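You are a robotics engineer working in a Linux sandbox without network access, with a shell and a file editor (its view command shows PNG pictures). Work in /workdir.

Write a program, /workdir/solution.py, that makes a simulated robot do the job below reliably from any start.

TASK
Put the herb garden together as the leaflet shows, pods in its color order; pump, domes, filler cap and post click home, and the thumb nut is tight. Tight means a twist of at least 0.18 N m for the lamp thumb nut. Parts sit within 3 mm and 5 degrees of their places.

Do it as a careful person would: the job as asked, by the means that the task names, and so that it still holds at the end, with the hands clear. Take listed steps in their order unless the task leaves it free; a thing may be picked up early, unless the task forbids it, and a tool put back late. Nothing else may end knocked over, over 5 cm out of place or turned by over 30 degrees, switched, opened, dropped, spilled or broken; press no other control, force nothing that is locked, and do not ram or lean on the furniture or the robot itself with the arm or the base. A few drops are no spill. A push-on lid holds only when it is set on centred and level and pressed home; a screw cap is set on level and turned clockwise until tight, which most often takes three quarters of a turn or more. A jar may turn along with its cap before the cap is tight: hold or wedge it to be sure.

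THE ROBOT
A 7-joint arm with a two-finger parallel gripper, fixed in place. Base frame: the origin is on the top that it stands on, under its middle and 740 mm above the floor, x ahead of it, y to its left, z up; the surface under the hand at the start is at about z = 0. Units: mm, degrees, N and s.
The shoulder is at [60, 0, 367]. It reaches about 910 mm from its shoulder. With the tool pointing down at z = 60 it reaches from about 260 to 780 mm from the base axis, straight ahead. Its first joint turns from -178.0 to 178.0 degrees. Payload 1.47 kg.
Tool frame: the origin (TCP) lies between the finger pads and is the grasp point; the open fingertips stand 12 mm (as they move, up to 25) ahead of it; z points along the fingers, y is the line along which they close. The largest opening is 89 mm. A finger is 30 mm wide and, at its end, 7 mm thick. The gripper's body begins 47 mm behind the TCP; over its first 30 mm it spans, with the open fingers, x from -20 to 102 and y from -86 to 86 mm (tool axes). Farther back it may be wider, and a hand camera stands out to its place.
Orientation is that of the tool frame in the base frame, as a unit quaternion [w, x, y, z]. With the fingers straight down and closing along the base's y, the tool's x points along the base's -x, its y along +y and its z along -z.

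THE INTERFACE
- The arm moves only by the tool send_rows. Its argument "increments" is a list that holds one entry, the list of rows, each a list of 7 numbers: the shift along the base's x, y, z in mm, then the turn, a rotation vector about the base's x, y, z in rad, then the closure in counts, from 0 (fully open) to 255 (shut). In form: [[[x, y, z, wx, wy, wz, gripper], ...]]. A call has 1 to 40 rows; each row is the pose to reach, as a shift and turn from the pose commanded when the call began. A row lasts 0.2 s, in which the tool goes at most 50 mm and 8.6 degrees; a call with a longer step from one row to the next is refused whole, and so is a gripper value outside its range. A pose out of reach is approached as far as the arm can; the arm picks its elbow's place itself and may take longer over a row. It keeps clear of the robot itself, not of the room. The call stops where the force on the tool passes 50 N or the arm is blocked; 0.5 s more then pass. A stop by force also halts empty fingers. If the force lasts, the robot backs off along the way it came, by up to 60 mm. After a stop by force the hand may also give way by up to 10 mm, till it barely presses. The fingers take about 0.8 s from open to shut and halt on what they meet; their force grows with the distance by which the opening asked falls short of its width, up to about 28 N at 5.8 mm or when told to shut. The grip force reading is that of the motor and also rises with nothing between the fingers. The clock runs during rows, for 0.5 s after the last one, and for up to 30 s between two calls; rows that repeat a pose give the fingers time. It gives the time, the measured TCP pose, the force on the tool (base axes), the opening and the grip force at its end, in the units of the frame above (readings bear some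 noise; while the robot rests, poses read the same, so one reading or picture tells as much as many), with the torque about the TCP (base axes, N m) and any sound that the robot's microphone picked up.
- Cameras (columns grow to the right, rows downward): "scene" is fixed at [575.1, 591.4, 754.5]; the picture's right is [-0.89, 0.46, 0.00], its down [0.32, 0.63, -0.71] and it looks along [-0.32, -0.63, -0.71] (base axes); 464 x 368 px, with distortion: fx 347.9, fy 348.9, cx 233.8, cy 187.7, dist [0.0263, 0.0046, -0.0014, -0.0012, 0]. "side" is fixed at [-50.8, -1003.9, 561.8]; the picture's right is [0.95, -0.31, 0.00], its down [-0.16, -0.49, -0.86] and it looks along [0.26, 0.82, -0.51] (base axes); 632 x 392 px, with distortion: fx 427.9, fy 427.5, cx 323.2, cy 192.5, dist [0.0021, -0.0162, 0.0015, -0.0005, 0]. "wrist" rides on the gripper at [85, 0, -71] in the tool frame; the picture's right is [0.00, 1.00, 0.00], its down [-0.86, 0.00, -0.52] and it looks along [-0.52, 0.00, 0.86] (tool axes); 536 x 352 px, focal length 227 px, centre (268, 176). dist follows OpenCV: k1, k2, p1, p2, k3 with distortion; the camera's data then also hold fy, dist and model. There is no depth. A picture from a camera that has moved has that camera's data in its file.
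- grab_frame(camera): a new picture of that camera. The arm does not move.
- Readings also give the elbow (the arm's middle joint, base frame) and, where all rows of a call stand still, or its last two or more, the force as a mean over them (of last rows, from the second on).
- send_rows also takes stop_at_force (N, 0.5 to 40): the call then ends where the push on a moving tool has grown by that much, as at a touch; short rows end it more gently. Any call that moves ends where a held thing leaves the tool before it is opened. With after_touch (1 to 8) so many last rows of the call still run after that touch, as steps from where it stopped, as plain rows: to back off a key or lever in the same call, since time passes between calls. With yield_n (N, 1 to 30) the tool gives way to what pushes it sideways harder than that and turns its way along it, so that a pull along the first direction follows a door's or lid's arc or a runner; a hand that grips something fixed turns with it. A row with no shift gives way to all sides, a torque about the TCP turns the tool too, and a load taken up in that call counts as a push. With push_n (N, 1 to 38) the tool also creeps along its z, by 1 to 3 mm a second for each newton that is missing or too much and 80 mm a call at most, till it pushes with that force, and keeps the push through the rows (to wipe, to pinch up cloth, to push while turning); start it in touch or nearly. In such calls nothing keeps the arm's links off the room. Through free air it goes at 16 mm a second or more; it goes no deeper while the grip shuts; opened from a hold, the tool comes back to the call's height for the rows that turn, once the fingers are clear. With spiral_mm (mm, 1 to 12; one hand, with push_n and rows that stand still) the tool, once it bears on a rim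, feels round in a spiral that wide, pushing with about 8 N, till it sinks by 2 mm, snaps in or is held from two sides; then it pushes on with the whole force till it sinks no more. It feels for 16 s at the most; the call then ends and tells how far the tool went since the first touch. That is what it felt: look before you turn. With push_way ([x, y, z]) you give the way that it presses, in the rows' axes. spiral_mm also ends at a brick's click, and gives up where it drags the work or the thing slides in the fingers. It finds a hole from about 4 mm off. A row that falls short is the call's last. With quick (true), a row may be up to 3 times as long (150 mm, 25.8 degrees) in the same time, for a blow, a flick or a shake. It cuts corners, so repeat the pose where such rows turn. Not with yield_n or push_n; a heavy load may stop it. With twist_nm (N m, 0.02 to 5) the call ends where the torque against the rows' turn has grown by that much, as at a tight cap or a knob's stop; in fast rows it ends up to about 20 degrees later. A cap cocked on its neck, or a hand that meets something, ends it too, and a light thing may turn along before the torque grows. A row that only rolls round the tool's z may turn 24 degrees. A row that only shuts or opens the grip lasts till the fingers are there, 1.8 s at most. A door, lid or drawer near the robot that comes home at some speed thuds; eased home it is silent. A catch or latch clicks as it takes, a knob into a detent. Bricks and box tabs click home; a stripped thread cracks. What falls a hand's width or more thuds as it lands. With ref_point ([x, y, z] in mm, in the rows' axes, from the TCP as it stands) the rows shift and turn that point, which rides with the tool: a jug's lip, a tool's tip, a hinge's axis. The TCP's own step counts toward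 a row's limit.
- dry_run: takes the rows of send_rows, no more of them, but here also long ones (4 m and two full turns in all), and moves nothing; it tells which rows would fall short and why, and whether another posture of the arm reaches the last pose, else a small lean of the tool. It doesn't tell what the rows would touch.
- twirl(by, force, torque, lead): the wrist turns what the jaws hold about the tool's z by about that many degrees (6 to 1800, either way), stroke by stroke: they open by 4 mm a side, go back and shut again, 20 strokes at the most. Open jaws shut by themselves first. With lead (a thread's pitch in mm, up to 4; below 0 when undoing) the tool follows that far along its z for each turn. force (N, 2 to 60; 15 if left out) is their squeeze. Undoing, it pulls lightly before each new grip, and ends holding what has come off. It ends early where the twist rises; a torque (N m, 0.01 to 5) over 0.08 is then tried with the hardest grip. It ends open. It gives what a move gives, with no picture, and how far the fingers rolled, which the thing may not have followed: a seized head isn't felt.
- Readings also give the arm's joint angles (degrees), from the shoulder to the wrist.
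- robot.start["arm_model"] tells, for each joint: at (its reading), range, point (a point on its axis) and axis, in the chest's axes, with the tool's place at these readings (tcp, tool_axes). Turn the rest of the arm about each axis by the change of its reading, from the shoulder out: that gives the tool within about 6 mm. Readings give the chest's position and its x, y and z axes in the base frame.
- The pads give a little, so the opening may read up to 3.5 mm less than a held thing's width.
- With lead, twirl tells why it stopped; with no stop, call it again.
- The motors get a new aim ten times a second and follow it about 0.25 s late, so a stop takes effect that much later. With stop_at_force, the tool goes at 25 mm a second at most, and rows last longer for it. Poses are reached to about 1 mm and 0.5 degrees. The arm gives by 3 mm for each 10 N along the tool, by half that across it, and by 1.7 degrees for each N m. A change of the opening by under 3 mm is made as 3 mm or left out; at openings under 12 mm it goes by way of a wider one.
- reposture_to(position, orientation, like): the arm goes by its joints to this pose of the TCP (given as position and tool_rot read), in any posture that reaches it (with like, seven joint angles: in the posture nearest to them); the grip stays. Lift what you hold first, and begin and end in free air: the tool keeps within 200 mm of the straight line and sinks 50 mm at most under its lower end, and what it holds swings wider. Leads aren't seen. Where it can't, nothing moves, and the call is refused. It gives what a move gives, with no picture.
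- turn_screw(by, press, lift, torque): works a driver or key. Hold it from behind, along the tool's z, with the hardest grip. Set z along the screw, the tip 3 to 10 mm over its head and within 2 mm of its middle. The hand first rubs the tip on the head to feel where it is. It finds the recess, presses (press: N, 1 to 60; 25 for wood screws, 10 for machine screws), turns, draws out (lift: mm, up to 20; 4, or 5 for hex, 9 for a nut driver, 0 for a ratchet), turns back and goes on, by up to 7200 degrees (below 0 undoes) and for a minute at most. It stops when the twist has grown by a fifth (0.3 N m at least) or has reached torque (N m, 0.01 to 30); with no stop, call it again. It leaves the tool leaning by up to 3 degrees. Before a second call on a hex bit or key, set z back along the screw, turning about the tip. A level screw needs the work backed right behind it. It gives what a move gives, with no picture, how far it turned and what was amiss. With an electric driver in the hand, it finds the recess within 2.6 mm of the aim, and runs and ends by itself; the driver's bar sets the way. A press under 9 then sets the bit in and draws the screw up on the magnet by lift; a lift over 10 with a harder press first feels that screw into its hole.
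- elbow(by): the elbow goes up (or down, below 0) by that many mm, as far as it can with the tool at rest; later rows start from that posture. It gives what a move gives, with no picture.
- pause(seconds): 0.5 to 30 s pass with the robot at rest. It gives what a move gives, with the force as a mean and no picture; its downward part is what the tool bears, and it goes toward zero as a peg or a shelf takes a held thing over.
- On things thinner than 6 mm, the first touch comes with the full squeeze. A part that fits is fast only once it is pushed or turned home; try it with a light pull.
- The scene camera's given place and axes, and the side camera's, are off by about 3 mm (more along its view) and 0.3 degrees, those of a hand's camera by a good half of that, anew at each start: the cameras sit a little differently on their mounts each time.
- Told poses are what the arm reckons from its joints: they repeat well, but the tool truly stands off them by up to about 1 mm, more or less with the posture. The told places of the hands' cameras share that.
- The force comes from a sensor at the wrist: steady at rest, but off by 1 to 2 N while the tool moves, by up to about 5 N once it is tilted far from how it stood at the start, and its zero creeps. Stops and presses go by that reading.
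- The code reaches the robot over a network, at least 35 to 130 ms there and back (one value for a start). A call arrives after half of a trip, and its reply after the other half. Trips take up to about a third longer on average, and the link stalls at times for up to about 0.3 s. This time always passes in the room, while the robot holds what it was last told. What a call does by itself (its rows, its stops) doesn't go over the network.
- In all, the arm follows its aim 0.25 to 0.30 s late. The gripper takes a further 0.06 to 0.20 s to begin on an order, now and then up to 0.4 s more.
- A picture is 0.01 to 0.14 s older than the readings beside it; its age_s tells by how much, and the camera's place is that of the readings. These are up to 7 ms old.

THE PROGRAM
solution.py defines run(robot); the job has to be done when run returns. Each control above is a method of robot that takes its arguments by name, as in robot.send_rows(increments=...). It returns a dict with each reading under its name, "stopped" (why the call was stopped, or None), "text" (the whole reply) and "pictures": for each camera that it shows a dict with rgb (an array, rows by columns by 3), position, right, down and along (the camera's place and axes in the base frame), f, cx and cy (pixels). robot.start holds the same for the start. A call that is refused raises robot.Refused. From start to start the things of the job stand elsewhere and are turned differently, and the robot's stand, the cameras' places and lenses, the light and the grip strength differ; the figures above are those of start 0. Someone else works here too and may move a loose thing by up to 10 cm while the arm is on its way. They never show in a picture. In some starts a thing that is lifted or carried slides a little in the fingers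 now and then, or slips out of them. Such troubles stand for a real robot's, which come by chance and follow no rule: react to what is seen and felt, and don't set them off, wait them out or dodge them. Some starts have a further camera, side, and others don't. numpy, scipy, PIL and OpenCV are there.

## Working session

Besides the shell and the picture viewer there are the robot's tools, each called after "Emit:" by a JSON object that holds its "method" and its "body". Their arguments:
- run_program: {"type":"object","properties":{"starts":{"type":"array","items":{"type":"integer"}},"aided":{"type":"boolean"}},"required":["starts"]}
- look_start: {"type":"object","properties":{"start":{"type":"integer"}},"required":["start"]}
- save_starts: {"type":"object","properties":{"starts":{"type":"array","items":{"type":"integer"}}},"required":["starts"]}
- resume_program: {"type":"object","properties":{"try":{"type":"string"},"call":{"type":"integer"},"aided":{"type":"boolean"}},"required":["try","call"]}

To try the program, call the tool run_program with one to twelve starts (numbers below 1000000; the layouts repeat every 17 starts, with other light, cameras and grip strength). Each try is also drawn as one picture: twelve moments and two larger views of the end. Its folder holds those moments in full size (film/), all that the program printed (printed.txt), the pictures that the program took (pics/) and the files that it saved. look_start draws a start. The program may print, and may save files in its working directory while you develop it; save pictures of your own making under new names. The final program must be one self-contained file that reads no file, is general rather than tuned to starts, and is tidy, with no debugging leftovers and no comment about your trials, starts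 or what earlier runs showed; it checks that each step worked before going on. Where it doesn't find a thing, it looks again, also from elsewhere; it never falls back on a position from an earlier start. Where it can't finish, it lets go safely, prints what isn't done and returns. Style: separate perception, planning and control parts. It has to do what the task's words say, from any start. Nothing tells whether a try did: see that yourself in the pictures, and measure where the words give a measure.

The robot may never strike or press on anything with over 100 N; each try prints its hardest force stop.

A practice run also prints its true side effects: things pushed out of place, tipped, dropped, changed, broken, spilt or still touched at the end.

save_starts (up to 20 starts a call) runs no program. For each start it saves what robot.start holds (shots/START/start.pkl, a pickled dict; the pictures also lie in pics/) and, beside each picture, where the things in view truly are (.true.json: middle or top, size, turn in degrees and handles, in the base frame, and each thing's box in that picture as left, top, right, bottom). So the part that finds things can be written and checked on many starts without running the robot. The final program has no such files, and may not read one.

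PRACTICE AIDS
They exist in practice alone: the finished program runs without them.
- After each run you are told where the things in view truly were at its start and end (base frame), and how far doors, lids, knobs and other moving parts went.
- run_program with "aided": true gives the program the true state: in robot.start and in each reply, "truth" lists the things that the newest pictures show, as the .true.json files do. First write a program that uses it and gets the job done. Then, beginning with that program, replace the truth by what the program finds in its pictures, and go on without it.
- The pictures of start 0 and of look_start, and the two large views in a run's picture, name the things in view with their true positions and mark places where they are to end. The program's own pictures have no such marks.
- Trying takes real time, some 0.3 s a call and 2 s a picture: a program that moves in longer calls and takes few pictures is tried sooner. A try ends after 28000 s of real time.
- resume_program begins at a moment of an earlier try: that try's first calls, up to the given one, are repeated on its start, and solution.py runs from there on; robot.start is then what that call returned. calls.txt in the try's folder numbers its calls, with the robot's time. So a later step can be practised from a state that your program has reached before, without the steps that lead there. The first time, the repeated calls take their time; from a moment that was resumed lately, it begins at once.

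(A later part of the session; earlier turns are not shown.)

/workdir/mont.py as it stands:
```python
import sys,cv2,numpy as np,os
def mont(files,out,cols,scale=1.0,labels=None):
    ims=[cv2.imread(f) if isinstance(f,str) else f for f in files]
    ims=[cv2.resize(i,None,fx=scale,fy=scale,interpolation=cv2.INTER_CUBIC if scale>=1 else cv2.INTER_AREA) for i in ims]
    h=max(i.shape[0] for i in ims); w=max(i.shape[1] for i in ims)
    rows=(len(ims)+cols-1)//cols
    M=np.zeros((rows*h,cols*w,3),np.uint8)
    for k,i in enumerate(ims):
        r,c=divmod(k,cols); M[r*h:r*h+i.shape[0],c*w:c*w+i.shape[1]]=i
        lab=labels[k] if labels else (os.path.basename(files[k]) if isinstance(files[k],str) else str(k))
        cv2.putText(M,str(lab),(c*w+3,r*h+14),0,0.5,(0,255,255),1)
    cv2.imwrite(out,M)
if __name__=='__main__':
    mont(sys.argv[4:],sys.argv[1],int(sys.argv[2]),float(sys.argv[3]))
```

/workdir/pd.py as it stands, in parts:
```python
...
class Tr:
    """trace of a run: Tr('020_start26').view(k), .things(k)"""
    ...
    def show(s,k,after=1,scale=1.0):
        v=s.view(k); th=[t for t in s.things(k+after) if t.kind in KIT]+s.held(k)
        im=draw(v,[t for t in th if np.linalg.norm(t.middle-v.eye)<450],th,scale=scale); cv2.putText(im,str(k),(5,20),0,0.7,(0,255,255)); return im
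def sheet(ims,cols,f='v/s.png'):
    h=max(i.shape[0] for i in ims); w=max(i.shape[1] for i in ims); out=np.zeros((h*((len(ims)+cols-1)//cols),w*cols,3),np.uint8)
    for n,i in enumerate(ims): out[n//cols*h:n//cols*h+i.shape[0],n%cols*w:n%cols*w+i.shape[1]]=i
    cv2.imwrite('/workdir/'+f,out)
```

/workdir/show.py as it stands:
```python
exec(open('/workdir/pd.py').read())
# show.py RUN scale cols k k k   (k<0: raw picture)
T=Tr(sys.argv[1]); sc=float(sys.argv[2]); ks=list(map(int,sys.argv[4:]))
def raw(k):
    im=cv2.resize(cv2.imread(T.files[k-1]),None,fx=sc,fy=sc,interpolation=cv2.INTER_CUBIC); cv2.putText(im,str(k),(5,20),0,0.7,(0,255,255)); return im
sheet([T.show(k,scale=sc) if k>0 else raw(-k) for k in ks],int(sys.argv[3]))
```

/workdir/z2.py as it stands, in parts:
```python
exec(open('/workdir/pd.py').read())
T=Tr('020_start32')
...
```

```bash
cd /workdir; cut -c1-150 runs/021_start26/log.txt | sed -n 2,30p; cut -c1-150 runs/021_start32/log.txt | sed 's/stopped in row.*//' | sed -n 3,220p | grep -v "feel True"
```

```text
[  35   73] plan pump ('1.1 tilt 0 at', [18.0, -618.0], '')
[  68   94]   sight pic 15 pump m-0.03 s0.02 n57 d [0.5 0.7] 1.1
[  68   94]  look_for pump [  18.2 -618.2    0. ]
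[  78  103]  looked; lack []
[  78  104] plan pump ('1.1 tilt 0 at', [86.0, -659.0], '')
[  85  110]   sight pic 18 pump m0.76 s0.61 n58 d [ 0.4 -0.3] 0.1
[  90  114]   feel True off [ 0.3 -0.5  0.5] z39.8 F[ 0. -0.  0.] w68.0 
[  94  117]   grasp z38.6 F[ 0. -0.  0.] w51.9 
[ 100  125]   slide [-0.  -1.6  1.7] [0.  0.5 0. ] s0.65 n33
[ 100  125]   garden pic 20 True s0.46 n149 tank [0.1 0.3] 0.0 base [0.1 0.3]
[ 105  131]   feel True off [-0.2 -0.6 -0.5] z59.4 F[-0. -0. -1.] w51.9 
[ 109  136]   feel False off [-0.4  0.9 10.8] z55.7 F[-0.  0.  1.] w51.9 stopped in row 2: the force on the tool 
[ 113  142]    reply snap stopped in row 8: it sank and bears again, or is held from two sides; the commanded pose is now the measured one w 51.9
[ 113  142]   push 20 {'spiral_mm': 5} moved [ 1.4 -3.5 -6.2] z49.5 F[1. 1. 8.] w51.9 stopped in row 8: it sank and bears agai
[ 117  146]   garden pic 21 True s0.48 n173 tank [0.6 0.1] 0.1 base [0.6 0.1]
[ 117  146]   sight pic 21 pump m0.71 s0.65 n52 d [ 0.  -0.2] 0.3
[ 117  147] plan deck ('1.3 tilt 0 at', [302.0, -0.0], '')
[ 127  154]   swing off [ 21.   9. -27.   3. -22.  -8.  15.]
[ 127  155]   sight pic 22 deck m1.23 s0.70 n150 d [ 0.6 -0.5] -0.0
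[ 133  159]   feel True off [ 0.5 -0.  -0. ] z48.4 F[-0.  0.  0.] w28.0 
[ 135  161]   grasp z48.5 F[-0. -0.  0.] w12.0 
[ 145  174]   swing off [ 7. -0. -7. -0. -2. -0.  2.]
[ 147  177]   slide [0. 0. 0.] [0. 0. 0.] s0.85 n103
[ 147  177]   garden pic 24 True s0.76 n32 tank [-0.1  0.9] -0.0 base [-0.1  0.9]
[ 151  181]   feel True off [-0.3 -0.3  0.3] z142.3 F[ 0.  0. -2.] w12.0 
[ 158  190]   feel False off [0.5 0.1 5.7] z130.7 F[-1.  0.  1.] w12.5 stopped in row 4: the force on the tool 
[ 174  218]   push 10 {'spiral_mm': 5} moved [ 0.9  8.4 -4. ] z126.7 F[-1.  0.  6.] w12.7 
[ 179  223]   garden pic 25 False s0.17 n172 tank [0. 0.] 0.0 base [0. 0.]
[ 179  223]   sight pic 25 deck m0.82 s0.16 n133 d [1.5 0.9] 0.2
[  72  102]   sight pic 15 pump m0.84 s0.77 n61 d [-0.3  0.7] -0.3
[  80  109]   grasp z39.3 F[ 0.  0. -0.] w51.9 
[  82  111]    reply None 
[  82  111] PRINT pump: the part has left the fingers
[  86  114]  look_for pump [ 181.9 -525.6    0. ]
[  95  121]  looked; lack []
[  95  122] plan pump ('1.2 tilt 0 at', [179.0, -525.0], '')
[ 102  128]   sight pic 19 pump m0.84 s0.79 n62 d [-0.4 -0.3] -0.2
[ 111  134]   grasp z39.6 F[ 0.  1. -0.] w51.9 
[ 115  140]   slide [0. 0. 0.] [0. 0. 0.] s0.84 n32
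[ 115  140]   garden pic 21 True s0.60 n159 tank [0.5 0.2] 0.1 base [0.5 0.2]
[ 124  151]    reply snap 
[ 125  152]   feel False off [-0.4  0.3  2.6] z50.2 F[-0.  2.  0.] w51.9 
[ 127  155]   garden pic 22 True s0.61 n159 tank [-1.   0.2] -0.0 base [-1.   0.2]
[ 127  155]   sight pic 22 pump m0.46 s0.74 n52 d [ 0.2 -0.1] -0.1
[ 127  156] plan deck ('1.4 tilt 12 at', [290.0, 65.0], '')
[ 134  161]   sight pic 23 deck m1.10 s0.69 n132 d [0.7 0.5] 0.1
[ 141  167]   grasp z43.1 F[ 0.  0. -0.] w11.9 
[ 147  175]   slide [0. 0. 0.] [0. 0. 0.] s0.78 n105
[ 147  175]   garden pic 25 True s0.71 n36 tank [ 1.1 -0.6] -0.1 base [ 1.1 -0.6]
[ 159  189]   feel False off [-0.3  0.5  2.9] z122.5 F[ 2.  1. -1.] w11.9 
[ 162  192]   garden pic 26 True s0.66 n172 tank [-0.5 -0.3] 0.3 base [-0.5 -0.3]
[ 162  192]   sight pic 26 deck m1.06 s0.77 n135 d [-0.  -0.4] -0.1
[ 162  194] plan basket 1 ('0.9 tilt 12 at', [-16.0, -479.0], '')
[ 167  198]   sight pic 27 basket m0.79 s0.68 n137 d [1.3 0.4] 0.0
[ 176  205]   grasp z73.2 F[ 1.  0. -0.] w38.9 
[ 186  219]   slide [0. 0. 0.] [0. 0. 0.] s0.55 n90
[ 186  219]   garden pic 29 True s0.54 n121 tank [1.  0.2] -0.5 base [1.2 0.3]
[ 195  233]   feel False off [ 1. -0.  2.] z122.7 F[0. 0. 0.] w38.3 
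[ 198  236]   garden pic 30 True s0.51 n225 tank [ 0.5 -0.2] -0.4 base [ 0.5 -0.2]
[ 198  236]   sight pic 30 basket m-0.30 s0.63 n97 d [ 0.4 -0.2] 0.0
[ 198  237] plan basket 2 ('0.6 tilt 0 at', [109.0, -551.0], '')
[ 203  241]   sight pic 31 basket m0.93 s0.73 n129 d [ 0.5 -0.1] 0.0
[ 211  247]   grasp z70.4 F[ 0.  0. -0.] w39.1 
[ 218  258]   slide [0. 0. 0.] [0. 0. 0.] s0.76 n90
[ 218  258]   garden pic 33 True s0.68 n264 tank [ 0.4 -0.7] 0.4 base [-0.5 -0.6]
[ 228  271]   feel False off [ 0.1 -0.1  2.1] z120.0 F[ 0.  0. -0.] w39.1 
[ 230  275]   garden pic 34 True s0.66 n402 tank [0.1 0.2] -0.0 base [0.1 0.2]
[ 230  275]   sight pic 34 basket m-0.30 s0.70 n97 d [-0.1 -0.8] 0.0
[ 230  275] plan basket 3 ('0.7 tilt 0 at', [-30.0, -286.0], '')
[ 236  280]   sight pic 35 basket m0.91 s0.72 n129 d [ 0.2 -0.1] 0.0
[ 245  285]   grasp z70.3 F[ 0.  0. -0.] w40.0 
[ 252  296]   slide [-1.4 -0.5 -0.4] [-1.4  0.7 -0. ] s0.47 n83
[ 252  296]   garden pic 37 True s0.67 n203 tank [-0.   0.2] 0.2 base [-0.1  0.1]
[ 262  310]   feel False off [-0.1  0.1  2.7] z120.9 F[ 1.  1. -0.] w40.0 
[ 264  314]   garden pic 38 True s0.59 n359 tank [-0.2  0.2] 0.0 base [-0.2  0.2]
[ 264  314]   sight pic 38 basket m-0.30 s0.70 n98 d [ 0.1 -0.5] 0.0
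[ 264  314] plan basket 4 ('1.3 tilt 12 at', [535.0, -591.0], '')
[ 272  321]   sight pic 39 basket m0.93 s0.76 n122 d [-0.5  1.8] 0.0
[ 280  329]   grasp z73.4 F[-0.  1.  0.] w39.1 
[ 290  345]   swing off [ 10.  -0. -10.   0.  -0.  -0.   0.]
[ 290  346]   slide [0. 0. 0.] [0. 0. 0.] s0.74 n72
[ 290  346]   garden pic 41 True s0.57 n314 tank [-0.9 -1.1] -0.1 base [-0.7  0.3]
[ 301  366]   garden pic 42 True s0.61 n411 tank [-0.   0.5] 0.1 base [-0.   0.5]
[ 301  366]   sight pic 42 basket m-0.30 s0.75 n102 d [0.1 0.2] 0.0
[ 301  373] plan green pod ('1.7 tilt 32 at', [370.0, -746.0], 'stage')
[ 315  384]   sight pic 43 green pod m0.76 s0.62 n90 d [0.6 0.2] 0.0
[ 323  392]   grasp z75.5 F[-0.  1. -1.] w29.3 
[ 331  407]   slide [0. 0. 0.] [0. 0. 0.] s0.89 n61
[ 337  416]   feel False off [0.3 0.4 5.4] z74.9 F[0. 0. 0.] w29.3 
[ 340  419] plan green pod ('0.9 tilt 12 at', [85.0, -446.0], '')
[ 344  423]   sight pic 46 green pod m0.69 s0.76 n90 d [-0.9 -1.4] 0.0
[ 352  431]   grasp z81.1 F[ 0.  1. -1.] w29.3 
[ 355  436]   swing off [ 8. -0. -8. -0.  2.  0. -1.]
[ 358  440]   slide [0. 0. 0.] [0. 0. 0.] s0.77 n64
[ 358  440]   garden pic 48 True s0.58 n335 tank [ 1.8 -0.2] -0.4 base [2.  0.2]
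[ 368  458]   feel False off [-0.   0.   2.7] z134.8 F[ 0.  1. -0.] w29.3 
[ 370  463]   garden pic 49 True s0.53 n366 tank [-1.4 -0.1] 0.5 base [-1.4 -0.1]
[ 370  463]   sight pic 49 green pod m-0.30 s0.68 n38 d [-0.6  0.2] 0.0
[ 370  464] plan purple pod ('1.2 tilt 12 at', [278.0, -725.0], '')
[ 378  471]   sight pic 50 purple pod m0.87 s0.75 n84 d [-0.   1.3] 0.0
[ 386  478]   grasp z80.7 F[-0.  1. -1.] w29.9 
[ 394  491]   slide [0. 0. 0.] [0. 0. 0.] s0.81 n62
[ 394  491]   garden pic 52 True s0.65 n519 tank [ 0.3 -0.5] -0.0 base [ 0.3 -0.6]
[ 405  508]   feel False off [ 0.5 -0.2  2.6] z134.3 F[-0.  1.  1.] w29.9 
[ 407  513]   garden pic 53 True s0.57 n547 tank [-0.1 -0. ] -0.1 base [-0.1 -0. ]
[ 407  513]   sight pic 53 purple pod m-0.30 s0.83 n38 d [ 0.2 -0.9] 0.0
[ 407  513] plan yellow pod ('0.7 tilt 12 at', [450.0, -604.0], '')
[ 413  519]   sight pic 54 yellow pod m0.73 s0.71 n90 d [0.7 0.4] 0.0
[ 421  526]   grasp z81.5 F[-0.  1. -1.] w29.9 
[ 429  539]   slide [-1.2 -1.2  0.8] [-0.9  0.8  0. ] s0.69 n67
[ 429  539]   garden pic 56 True s0.54 n580 tank [0.1 0.6] -0.0 base [0.4 0.8]
[ 439  556]   feel False off [ 0.5 -0.4  3. ] z134.7 F[ 0.  1. -0.] w29.6 
[ 441  560]   garden pic 57 True s0.54 n626 tank [-0.4  0.5] 0.1 base [-0.4  0.5]
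[ 441  560]   sight pic 57 yellow pod m-0.30 s0.76 n38 d [0.1 1. ] 0.0
[ 441  561] plan red pod ('0.1 tilt 0 at', [237.0, -459.0], '')
[ 445  564]   sight pic 58 red pod m0.87 s0.82 n87 d [-0.1  0.7] 0.0
[ 454  571]   grasp z79.3 F[-0.  1. -1.] w29.6 
[ 462  583]   slide [0. 0. 0.] [0. 0. 0.] s0.79 n63
[ 462  583]   garden pic 60 True s0.57 n273 tank [ 0.1 -0.2] 0.1 base [ 0.1 -0.4]
[ 474  608]   feel False off [ 0.  -0.1  2.9] z133.2 F[-0.  1. -0.] w29.3 
[ 477  612]   garden pic 61 True s0.50 n308 tank [-0.2 -0.1] -0.0 base [-0.2 -0.1]
[ 477  612]   sight pic 61 red pod m-0.30 s0.75 n38 d [-1.2 -0.3] 0.0
[ 477  615] plan dome 1 ('0.8 tilt 12 at', [337.0, 289.0], '')
[ 486  623]   sight pic 62 dome m0.68 s0.69 n46 d [-0.1 -0.5] 0.0
[ 494  631]   grasp z28.7 F[-0.  1. -0.] w45.2 
[ 500  640]    reply thud the held thing left the tool; the commanded pose is now the measured one w 42.3
[ 500  640] PRINT dome 1: the part has left the fingers
[ 500  640]  look_for dome [325.3 -48.4   0. ]
[ 520  660]  looked; lack []
[ 520  661] plan dome 1 ('0.8 tilt 12 at', [424.0, 317.0], '')
[ 525  667]   sight pic 68 dome m0.68 s0.73 n46 d [ 0.3 -0.5] 0.0
[ 533  674]   grasp z28.9 F[-1.  1. -1.] w45.2 
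[ 538  683]   slide [-2.   0.7 -0.4] [0.9 4.6 0. ] s0.61 n21
[ 538  683]   garden pic 70 True s0.44 n297 tank [ 0.9 -0. ] -0.3 base [ 0.3 -0.1]
[ 547  702]   feel False off [-0.  -0.3 12.2] z133.7 F[ 0.  1. -0.] w46.4 
[ 552  723]    reply None 
[ 552  723]   push 9 {'spiral_mm': 5} moved [ -0.4   2.7 -10.3] z123.4 F[-1.  1.  6.] w46.1 
[ 556  730]   garden pic 71 True s0.46 n283 tank [0.7 0.1] -0.1 base [0.7 0.1]
[ 556  730]   sight pic 71 dome m-0.30 s0.74 n26 d [-0.1  0.7] 0.0
[ 556  730]  press dome 1
[ 563  741]   feel False off [ 0.8 -0.5  5. ] z161.6 F[ 0.  0. -0.] w0.0 
[ 566  753]    reply snap None w 0.0
[ 566  753]   push 24 {} moved [ 1.4 -0.4 -1.5] z160.1 F[-7.  2. 22.] w0.0 
[ 568  760]   garden pic 72 True s0.50 n294 tank [1.4 0.5] -0.4 base [1.4 0.5]
[ 568  760]   sight pic 72 dome m-0.30 s0.89 n24 d [0.1 0.1] 0.0
[ 568  761] plan dome 2 ('0.6 tilt 12 at', [356.0, 203.0], '')
[ 573  766]   sight pic 73 dome m-0.00 s0.02 n45 d [ 0.7 -0.3] 0.0
[ 573  766]  look_for dome [356.4 202.7   0. ]
[ 578  770]   swing off [ 17.   1. -17.  -0.  -1.  -0.   0.]
[ 584  776]  looked; lack []
[ 584  777] plan dome 2 ('0.6 tilt 12 at', [401.0, 129.0], '')
[ 589  782]   sight pic 76 dome m0.72 s0.69 n45 d [0.1 0. ] 0.0
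[ 597  789]   grasp z28.8 F[-0.  1. -1.] w45.2 
[ 605  803]   slide [0. 0. 0.] [0. 0. 0.] s0.90 n22
[ 605  804]   garden pic 78 True s0.48 n334 tank [-0.5 -0.4] 0.6 base [-0.4 -1.4]
[ 614  822]   feel False off [0.4 0.8 3.9] z124.7 F[-0.  1.  0.] w46.7 
[ 616  831]   push 9 {} moved [ 0.5 -0.1 -0.1] z124.6 F[-2.  3.  9.] w46.7 
[ 619  839]   garden pic 79 True s0.53 n326 tank [0.1 0.1] -0.0 base [0.1 0.1]
[ 619  839]   sight pic 79 dome m-0.30 s0.71 n28 d [ 0.2 -0.1] 0.0
[ 619  839]  press dome 2
[ 627  852]   feel False off [ 0.9 -0.6  4.7] z159.0 F[-0.  1. -0.] w0.0 
[ 630  865]    reply snap None w 0.0
[ 630  865]   push 24 {} moved [ 1.2  0.2 -1.1] z157.9 F[-6.  6. 22.] w0.0 
[ 632  872]   garden pic 80 True s0.51 n287 tank [0.2 0.5] -0.1 base [0.2 0.5]
[ 632  872]   sight pic 80 dome m-0.30 s0.92 n29 d [ 0.6 -0.2] 0.0
[ 632  875] plan dome 3 ('0.7 tilt 12 at', [208.0, 252.0], '')
[ 641  884]   sight pic 81 dome m0.64 s0.77 n45 d [ 0.5 -0.4] 0.0
[ 649  891]   grasp z29.2 F[-0.  1. -1.] w44.4 
[ 659  910]   slide [-1.3 -0.7 -4. ] [-2.4  4.3  0. ] s0.65 n21
[ 659  910]   garden pic 83 True s0.46 n303 tank [-0.4 -1.5] -0.2 base [ 0.4 -0.4]
[ 669  931]   feel False off [ 0.2  0.2 11.7] z136.7 F[ 0.  1. -2.] w45.2 
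[ 675  959]    reply None 
[ 675  959]   push 9 {'spiral_mm': 5} moved [ 1.9  1.9 -8.7] z128.0 F[-1.  2.  6.] w45.2 
[ 678  967]   garden pic 84 True s0.56 n309 tank [1.1 0.1] 0.3 base [1.1 0.1]
[ 678  967]   sight pic 84 dome m-0.30 s0.71 n28 d [-0.  -0.3] 0.0
[ 678  967]  press dome 3
[ 686  981]   feel False off [-0.1 -0.4  4.8] z159.1 F[-0.  1. -0.] w0.0 
[ 689  993]    reply snap None w 0.0
[ 689  993]   push 24 {} moved [ 0.3 -0.8 -1.3] z157.8 F[-7.  6. 22.] w0.0 
[ 691 1000]   garden pic 85 True s0.57 n365 tank [-0.7  0.3] 0.1 base [-0.7  0.3]
[ 691 1000]   sight pic 85 dome m-0.30 s0.81 n24 d [ 0.2 -0.4] 0.0
[ 691 1002] plan dome 4 ('0.9 tilt 22 at', [357.0, -107.0], '')
[ 699 1010]   sight pic 86 dome m0.49 s0.01 n42 d [ 2.3 -2.3] 0.0
[ 699 1010]  look_for dome [ 356.6 -106.5    0. ]
[ 718 1029]  looked; lack []
[ 718 1032] plan dome 4 ('1.0 tilt 22 at', [354.0, -106.0], '')
[ 726 1038]   sight pic 91 dome m0.62 s0.08 n42 d [4.8 4. ] 0.0
[ 726 1038]  look_for dome [ 354.1 -106.3    0. ]
[ 745 1056]  looked; lack []
[ 745 1059] plan dome 4 ('1.2 tilt 12 at', [348.0, -101.0], '')
[ 752 1066]   sight pic 96 dome m0.69 s0.37 n47 d [-2.2  3.8] 0.0
[ 759 1073]   grasp z27.6 F[ 0.  1. -1.] w47.3 
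[ 765 1083]   slide [-1.3  2.6  0.2] [ 9.2  4.4 -0. ] s0.39 n8
[ 765 1084]   garden pic 98 True s0.52 n255 tank [-0.1  1.1] 0.2 base [-1.3  2. ]
[ 771 1092] PRINT dome 4: the part has left the fingers
[ 775 1095]  look_for dome [ 286.  -314.1    0. ]
[ 780 1099]   swing off [ 16.   0. -16.  -0.   1.   0.  -0.]
[ 786 1104]  looked; lack []
[ 786 1104] plan dome 4 ('0.1 tilt 0 at', [278.0, -489.0], '')
[ 792 1108]   sight pic 101 dome m0.54 s0.30 n43 d [4.3 4.5] 0.0
[ 800 1114]   grasp z30.1 F[ 0.  1. -1.] w44.4 
[ 806 1122]   swing off [ 11.  -0. -11.   0.  -0.  -0.   0.]
[ 806 1123]   slide [-1.3  0.1 -0.2] [-1.8  2.7  0. ] s0.73 n18
[ 806 1123]   garden pic 103 True s0.55 n242 tank [ 0.3 -0.9] 0.2 base [ 0.3 -0.9]
[ 813 1134]   feel False off [-0.4 -0.5 25. ] z147.3 F[ 0.  1. -1.] w44.1 
[ 822 1162]    reply None 
[ 822 1162]   push 9 {'spiral_mm': 5} moved [-0.8 -1.5 -5.7] z141.6 F[0. 1. 6.] w44.1 
[ 822 1162] PRINT dome 4: the part stands 16.3 mm above its seat
[ 829 1172]   slide [-1.7 -3.9  2.4] [-3.6  1.2  0.4] s0.62 n19
[ 829 1172]   garden pic 104 True s0.56 n200 tank [0.6 0.1] -0.0 base [1.2 0.1]
[ 836 1182]   feel False off [ 0.3 -0.9 21.2] z141.1 F[1. 1. 0.] w44.1 
[ 853 1237]   push 9 {'spiral_mm': 5} moved [ 2.4 -6.1 -5.4] z135.7 F[0. 1. 6.] w44.4 
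```

```bash
cd /workdir && cat > z1.py <<'EOF'
exec(open('/workdir/pd.py').read())
A=Tr('021_start26'); B=Tr('021_start32')
def raw(T,k,s=1.5):
    im=cv2.resize(cv2.imread(T.files[k-1]),None,fx=s,fy=s,interpolation=cv2.INTER_CUBIC); cv2.putText(im,str(k),(5,20),0,0.7,(0,255,255)); return im
sheet([A.show(21,scale=1.5),raw(A,25),raw(B,86),raw(B,96),raw(B,98),raw(B,101)],2)
EOF
python3 z1.py
```

```text
(no output)
```

View /workdir/v/s.png

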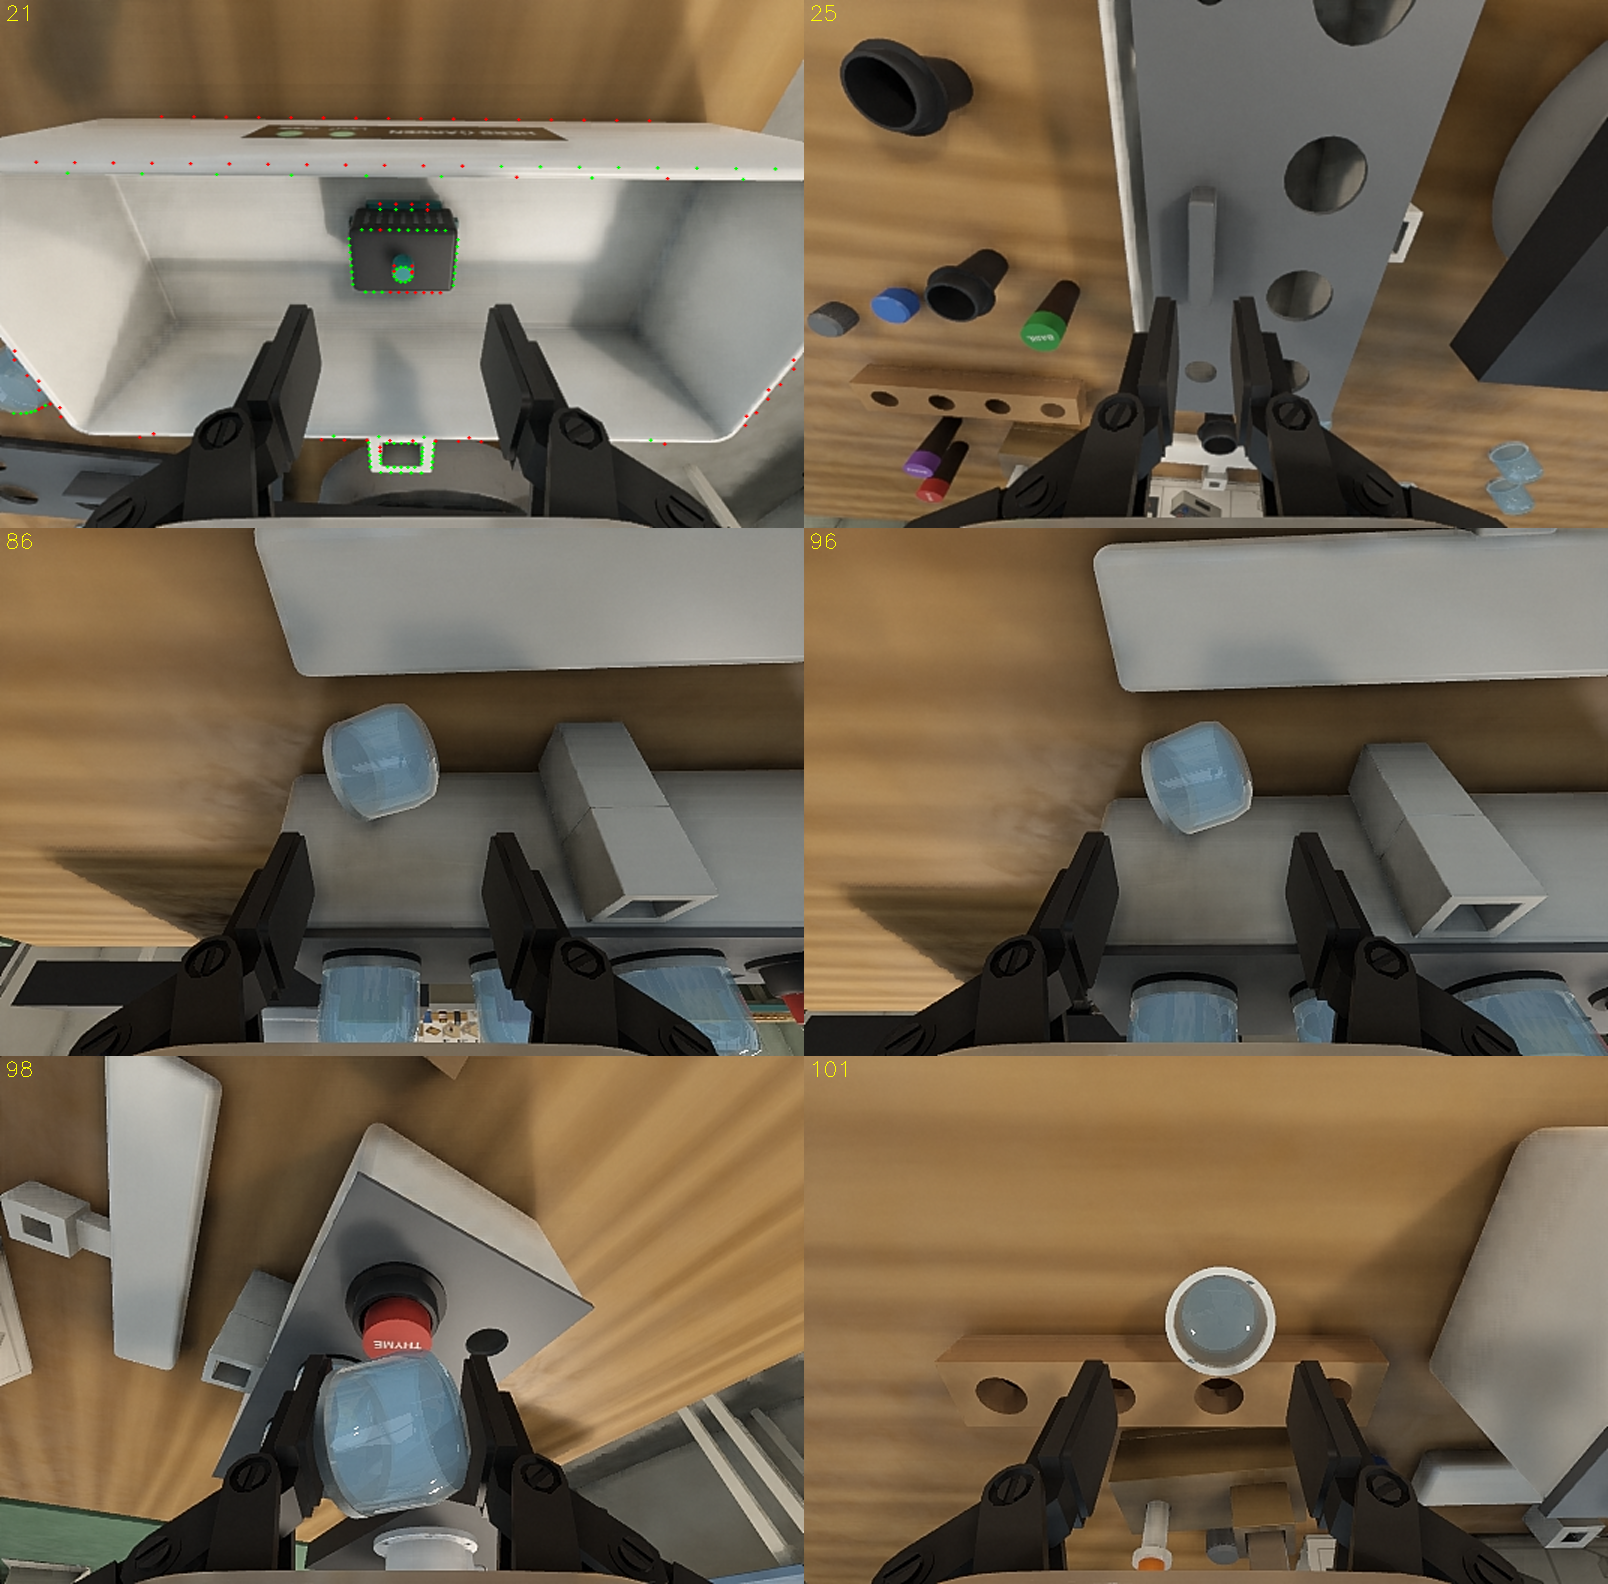

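```bash
cd /workdir && wc -l src/*.py x_debug.py pd.py show.py
```

```text
    20 src/a_head.py
   214 src/b_geom.py
   203 src/b_kit.py
   438 src/c_perc.py
   246 src/c_scene.py
   101 src/d_kin.py
   358 src/e_plan.py
   113 src/e_step.py
   155 src/f_ctrl.py
   310 src/g_job.py
    48 x_debug.py
    80 pd.py
     6 show.py
  2292 total
```

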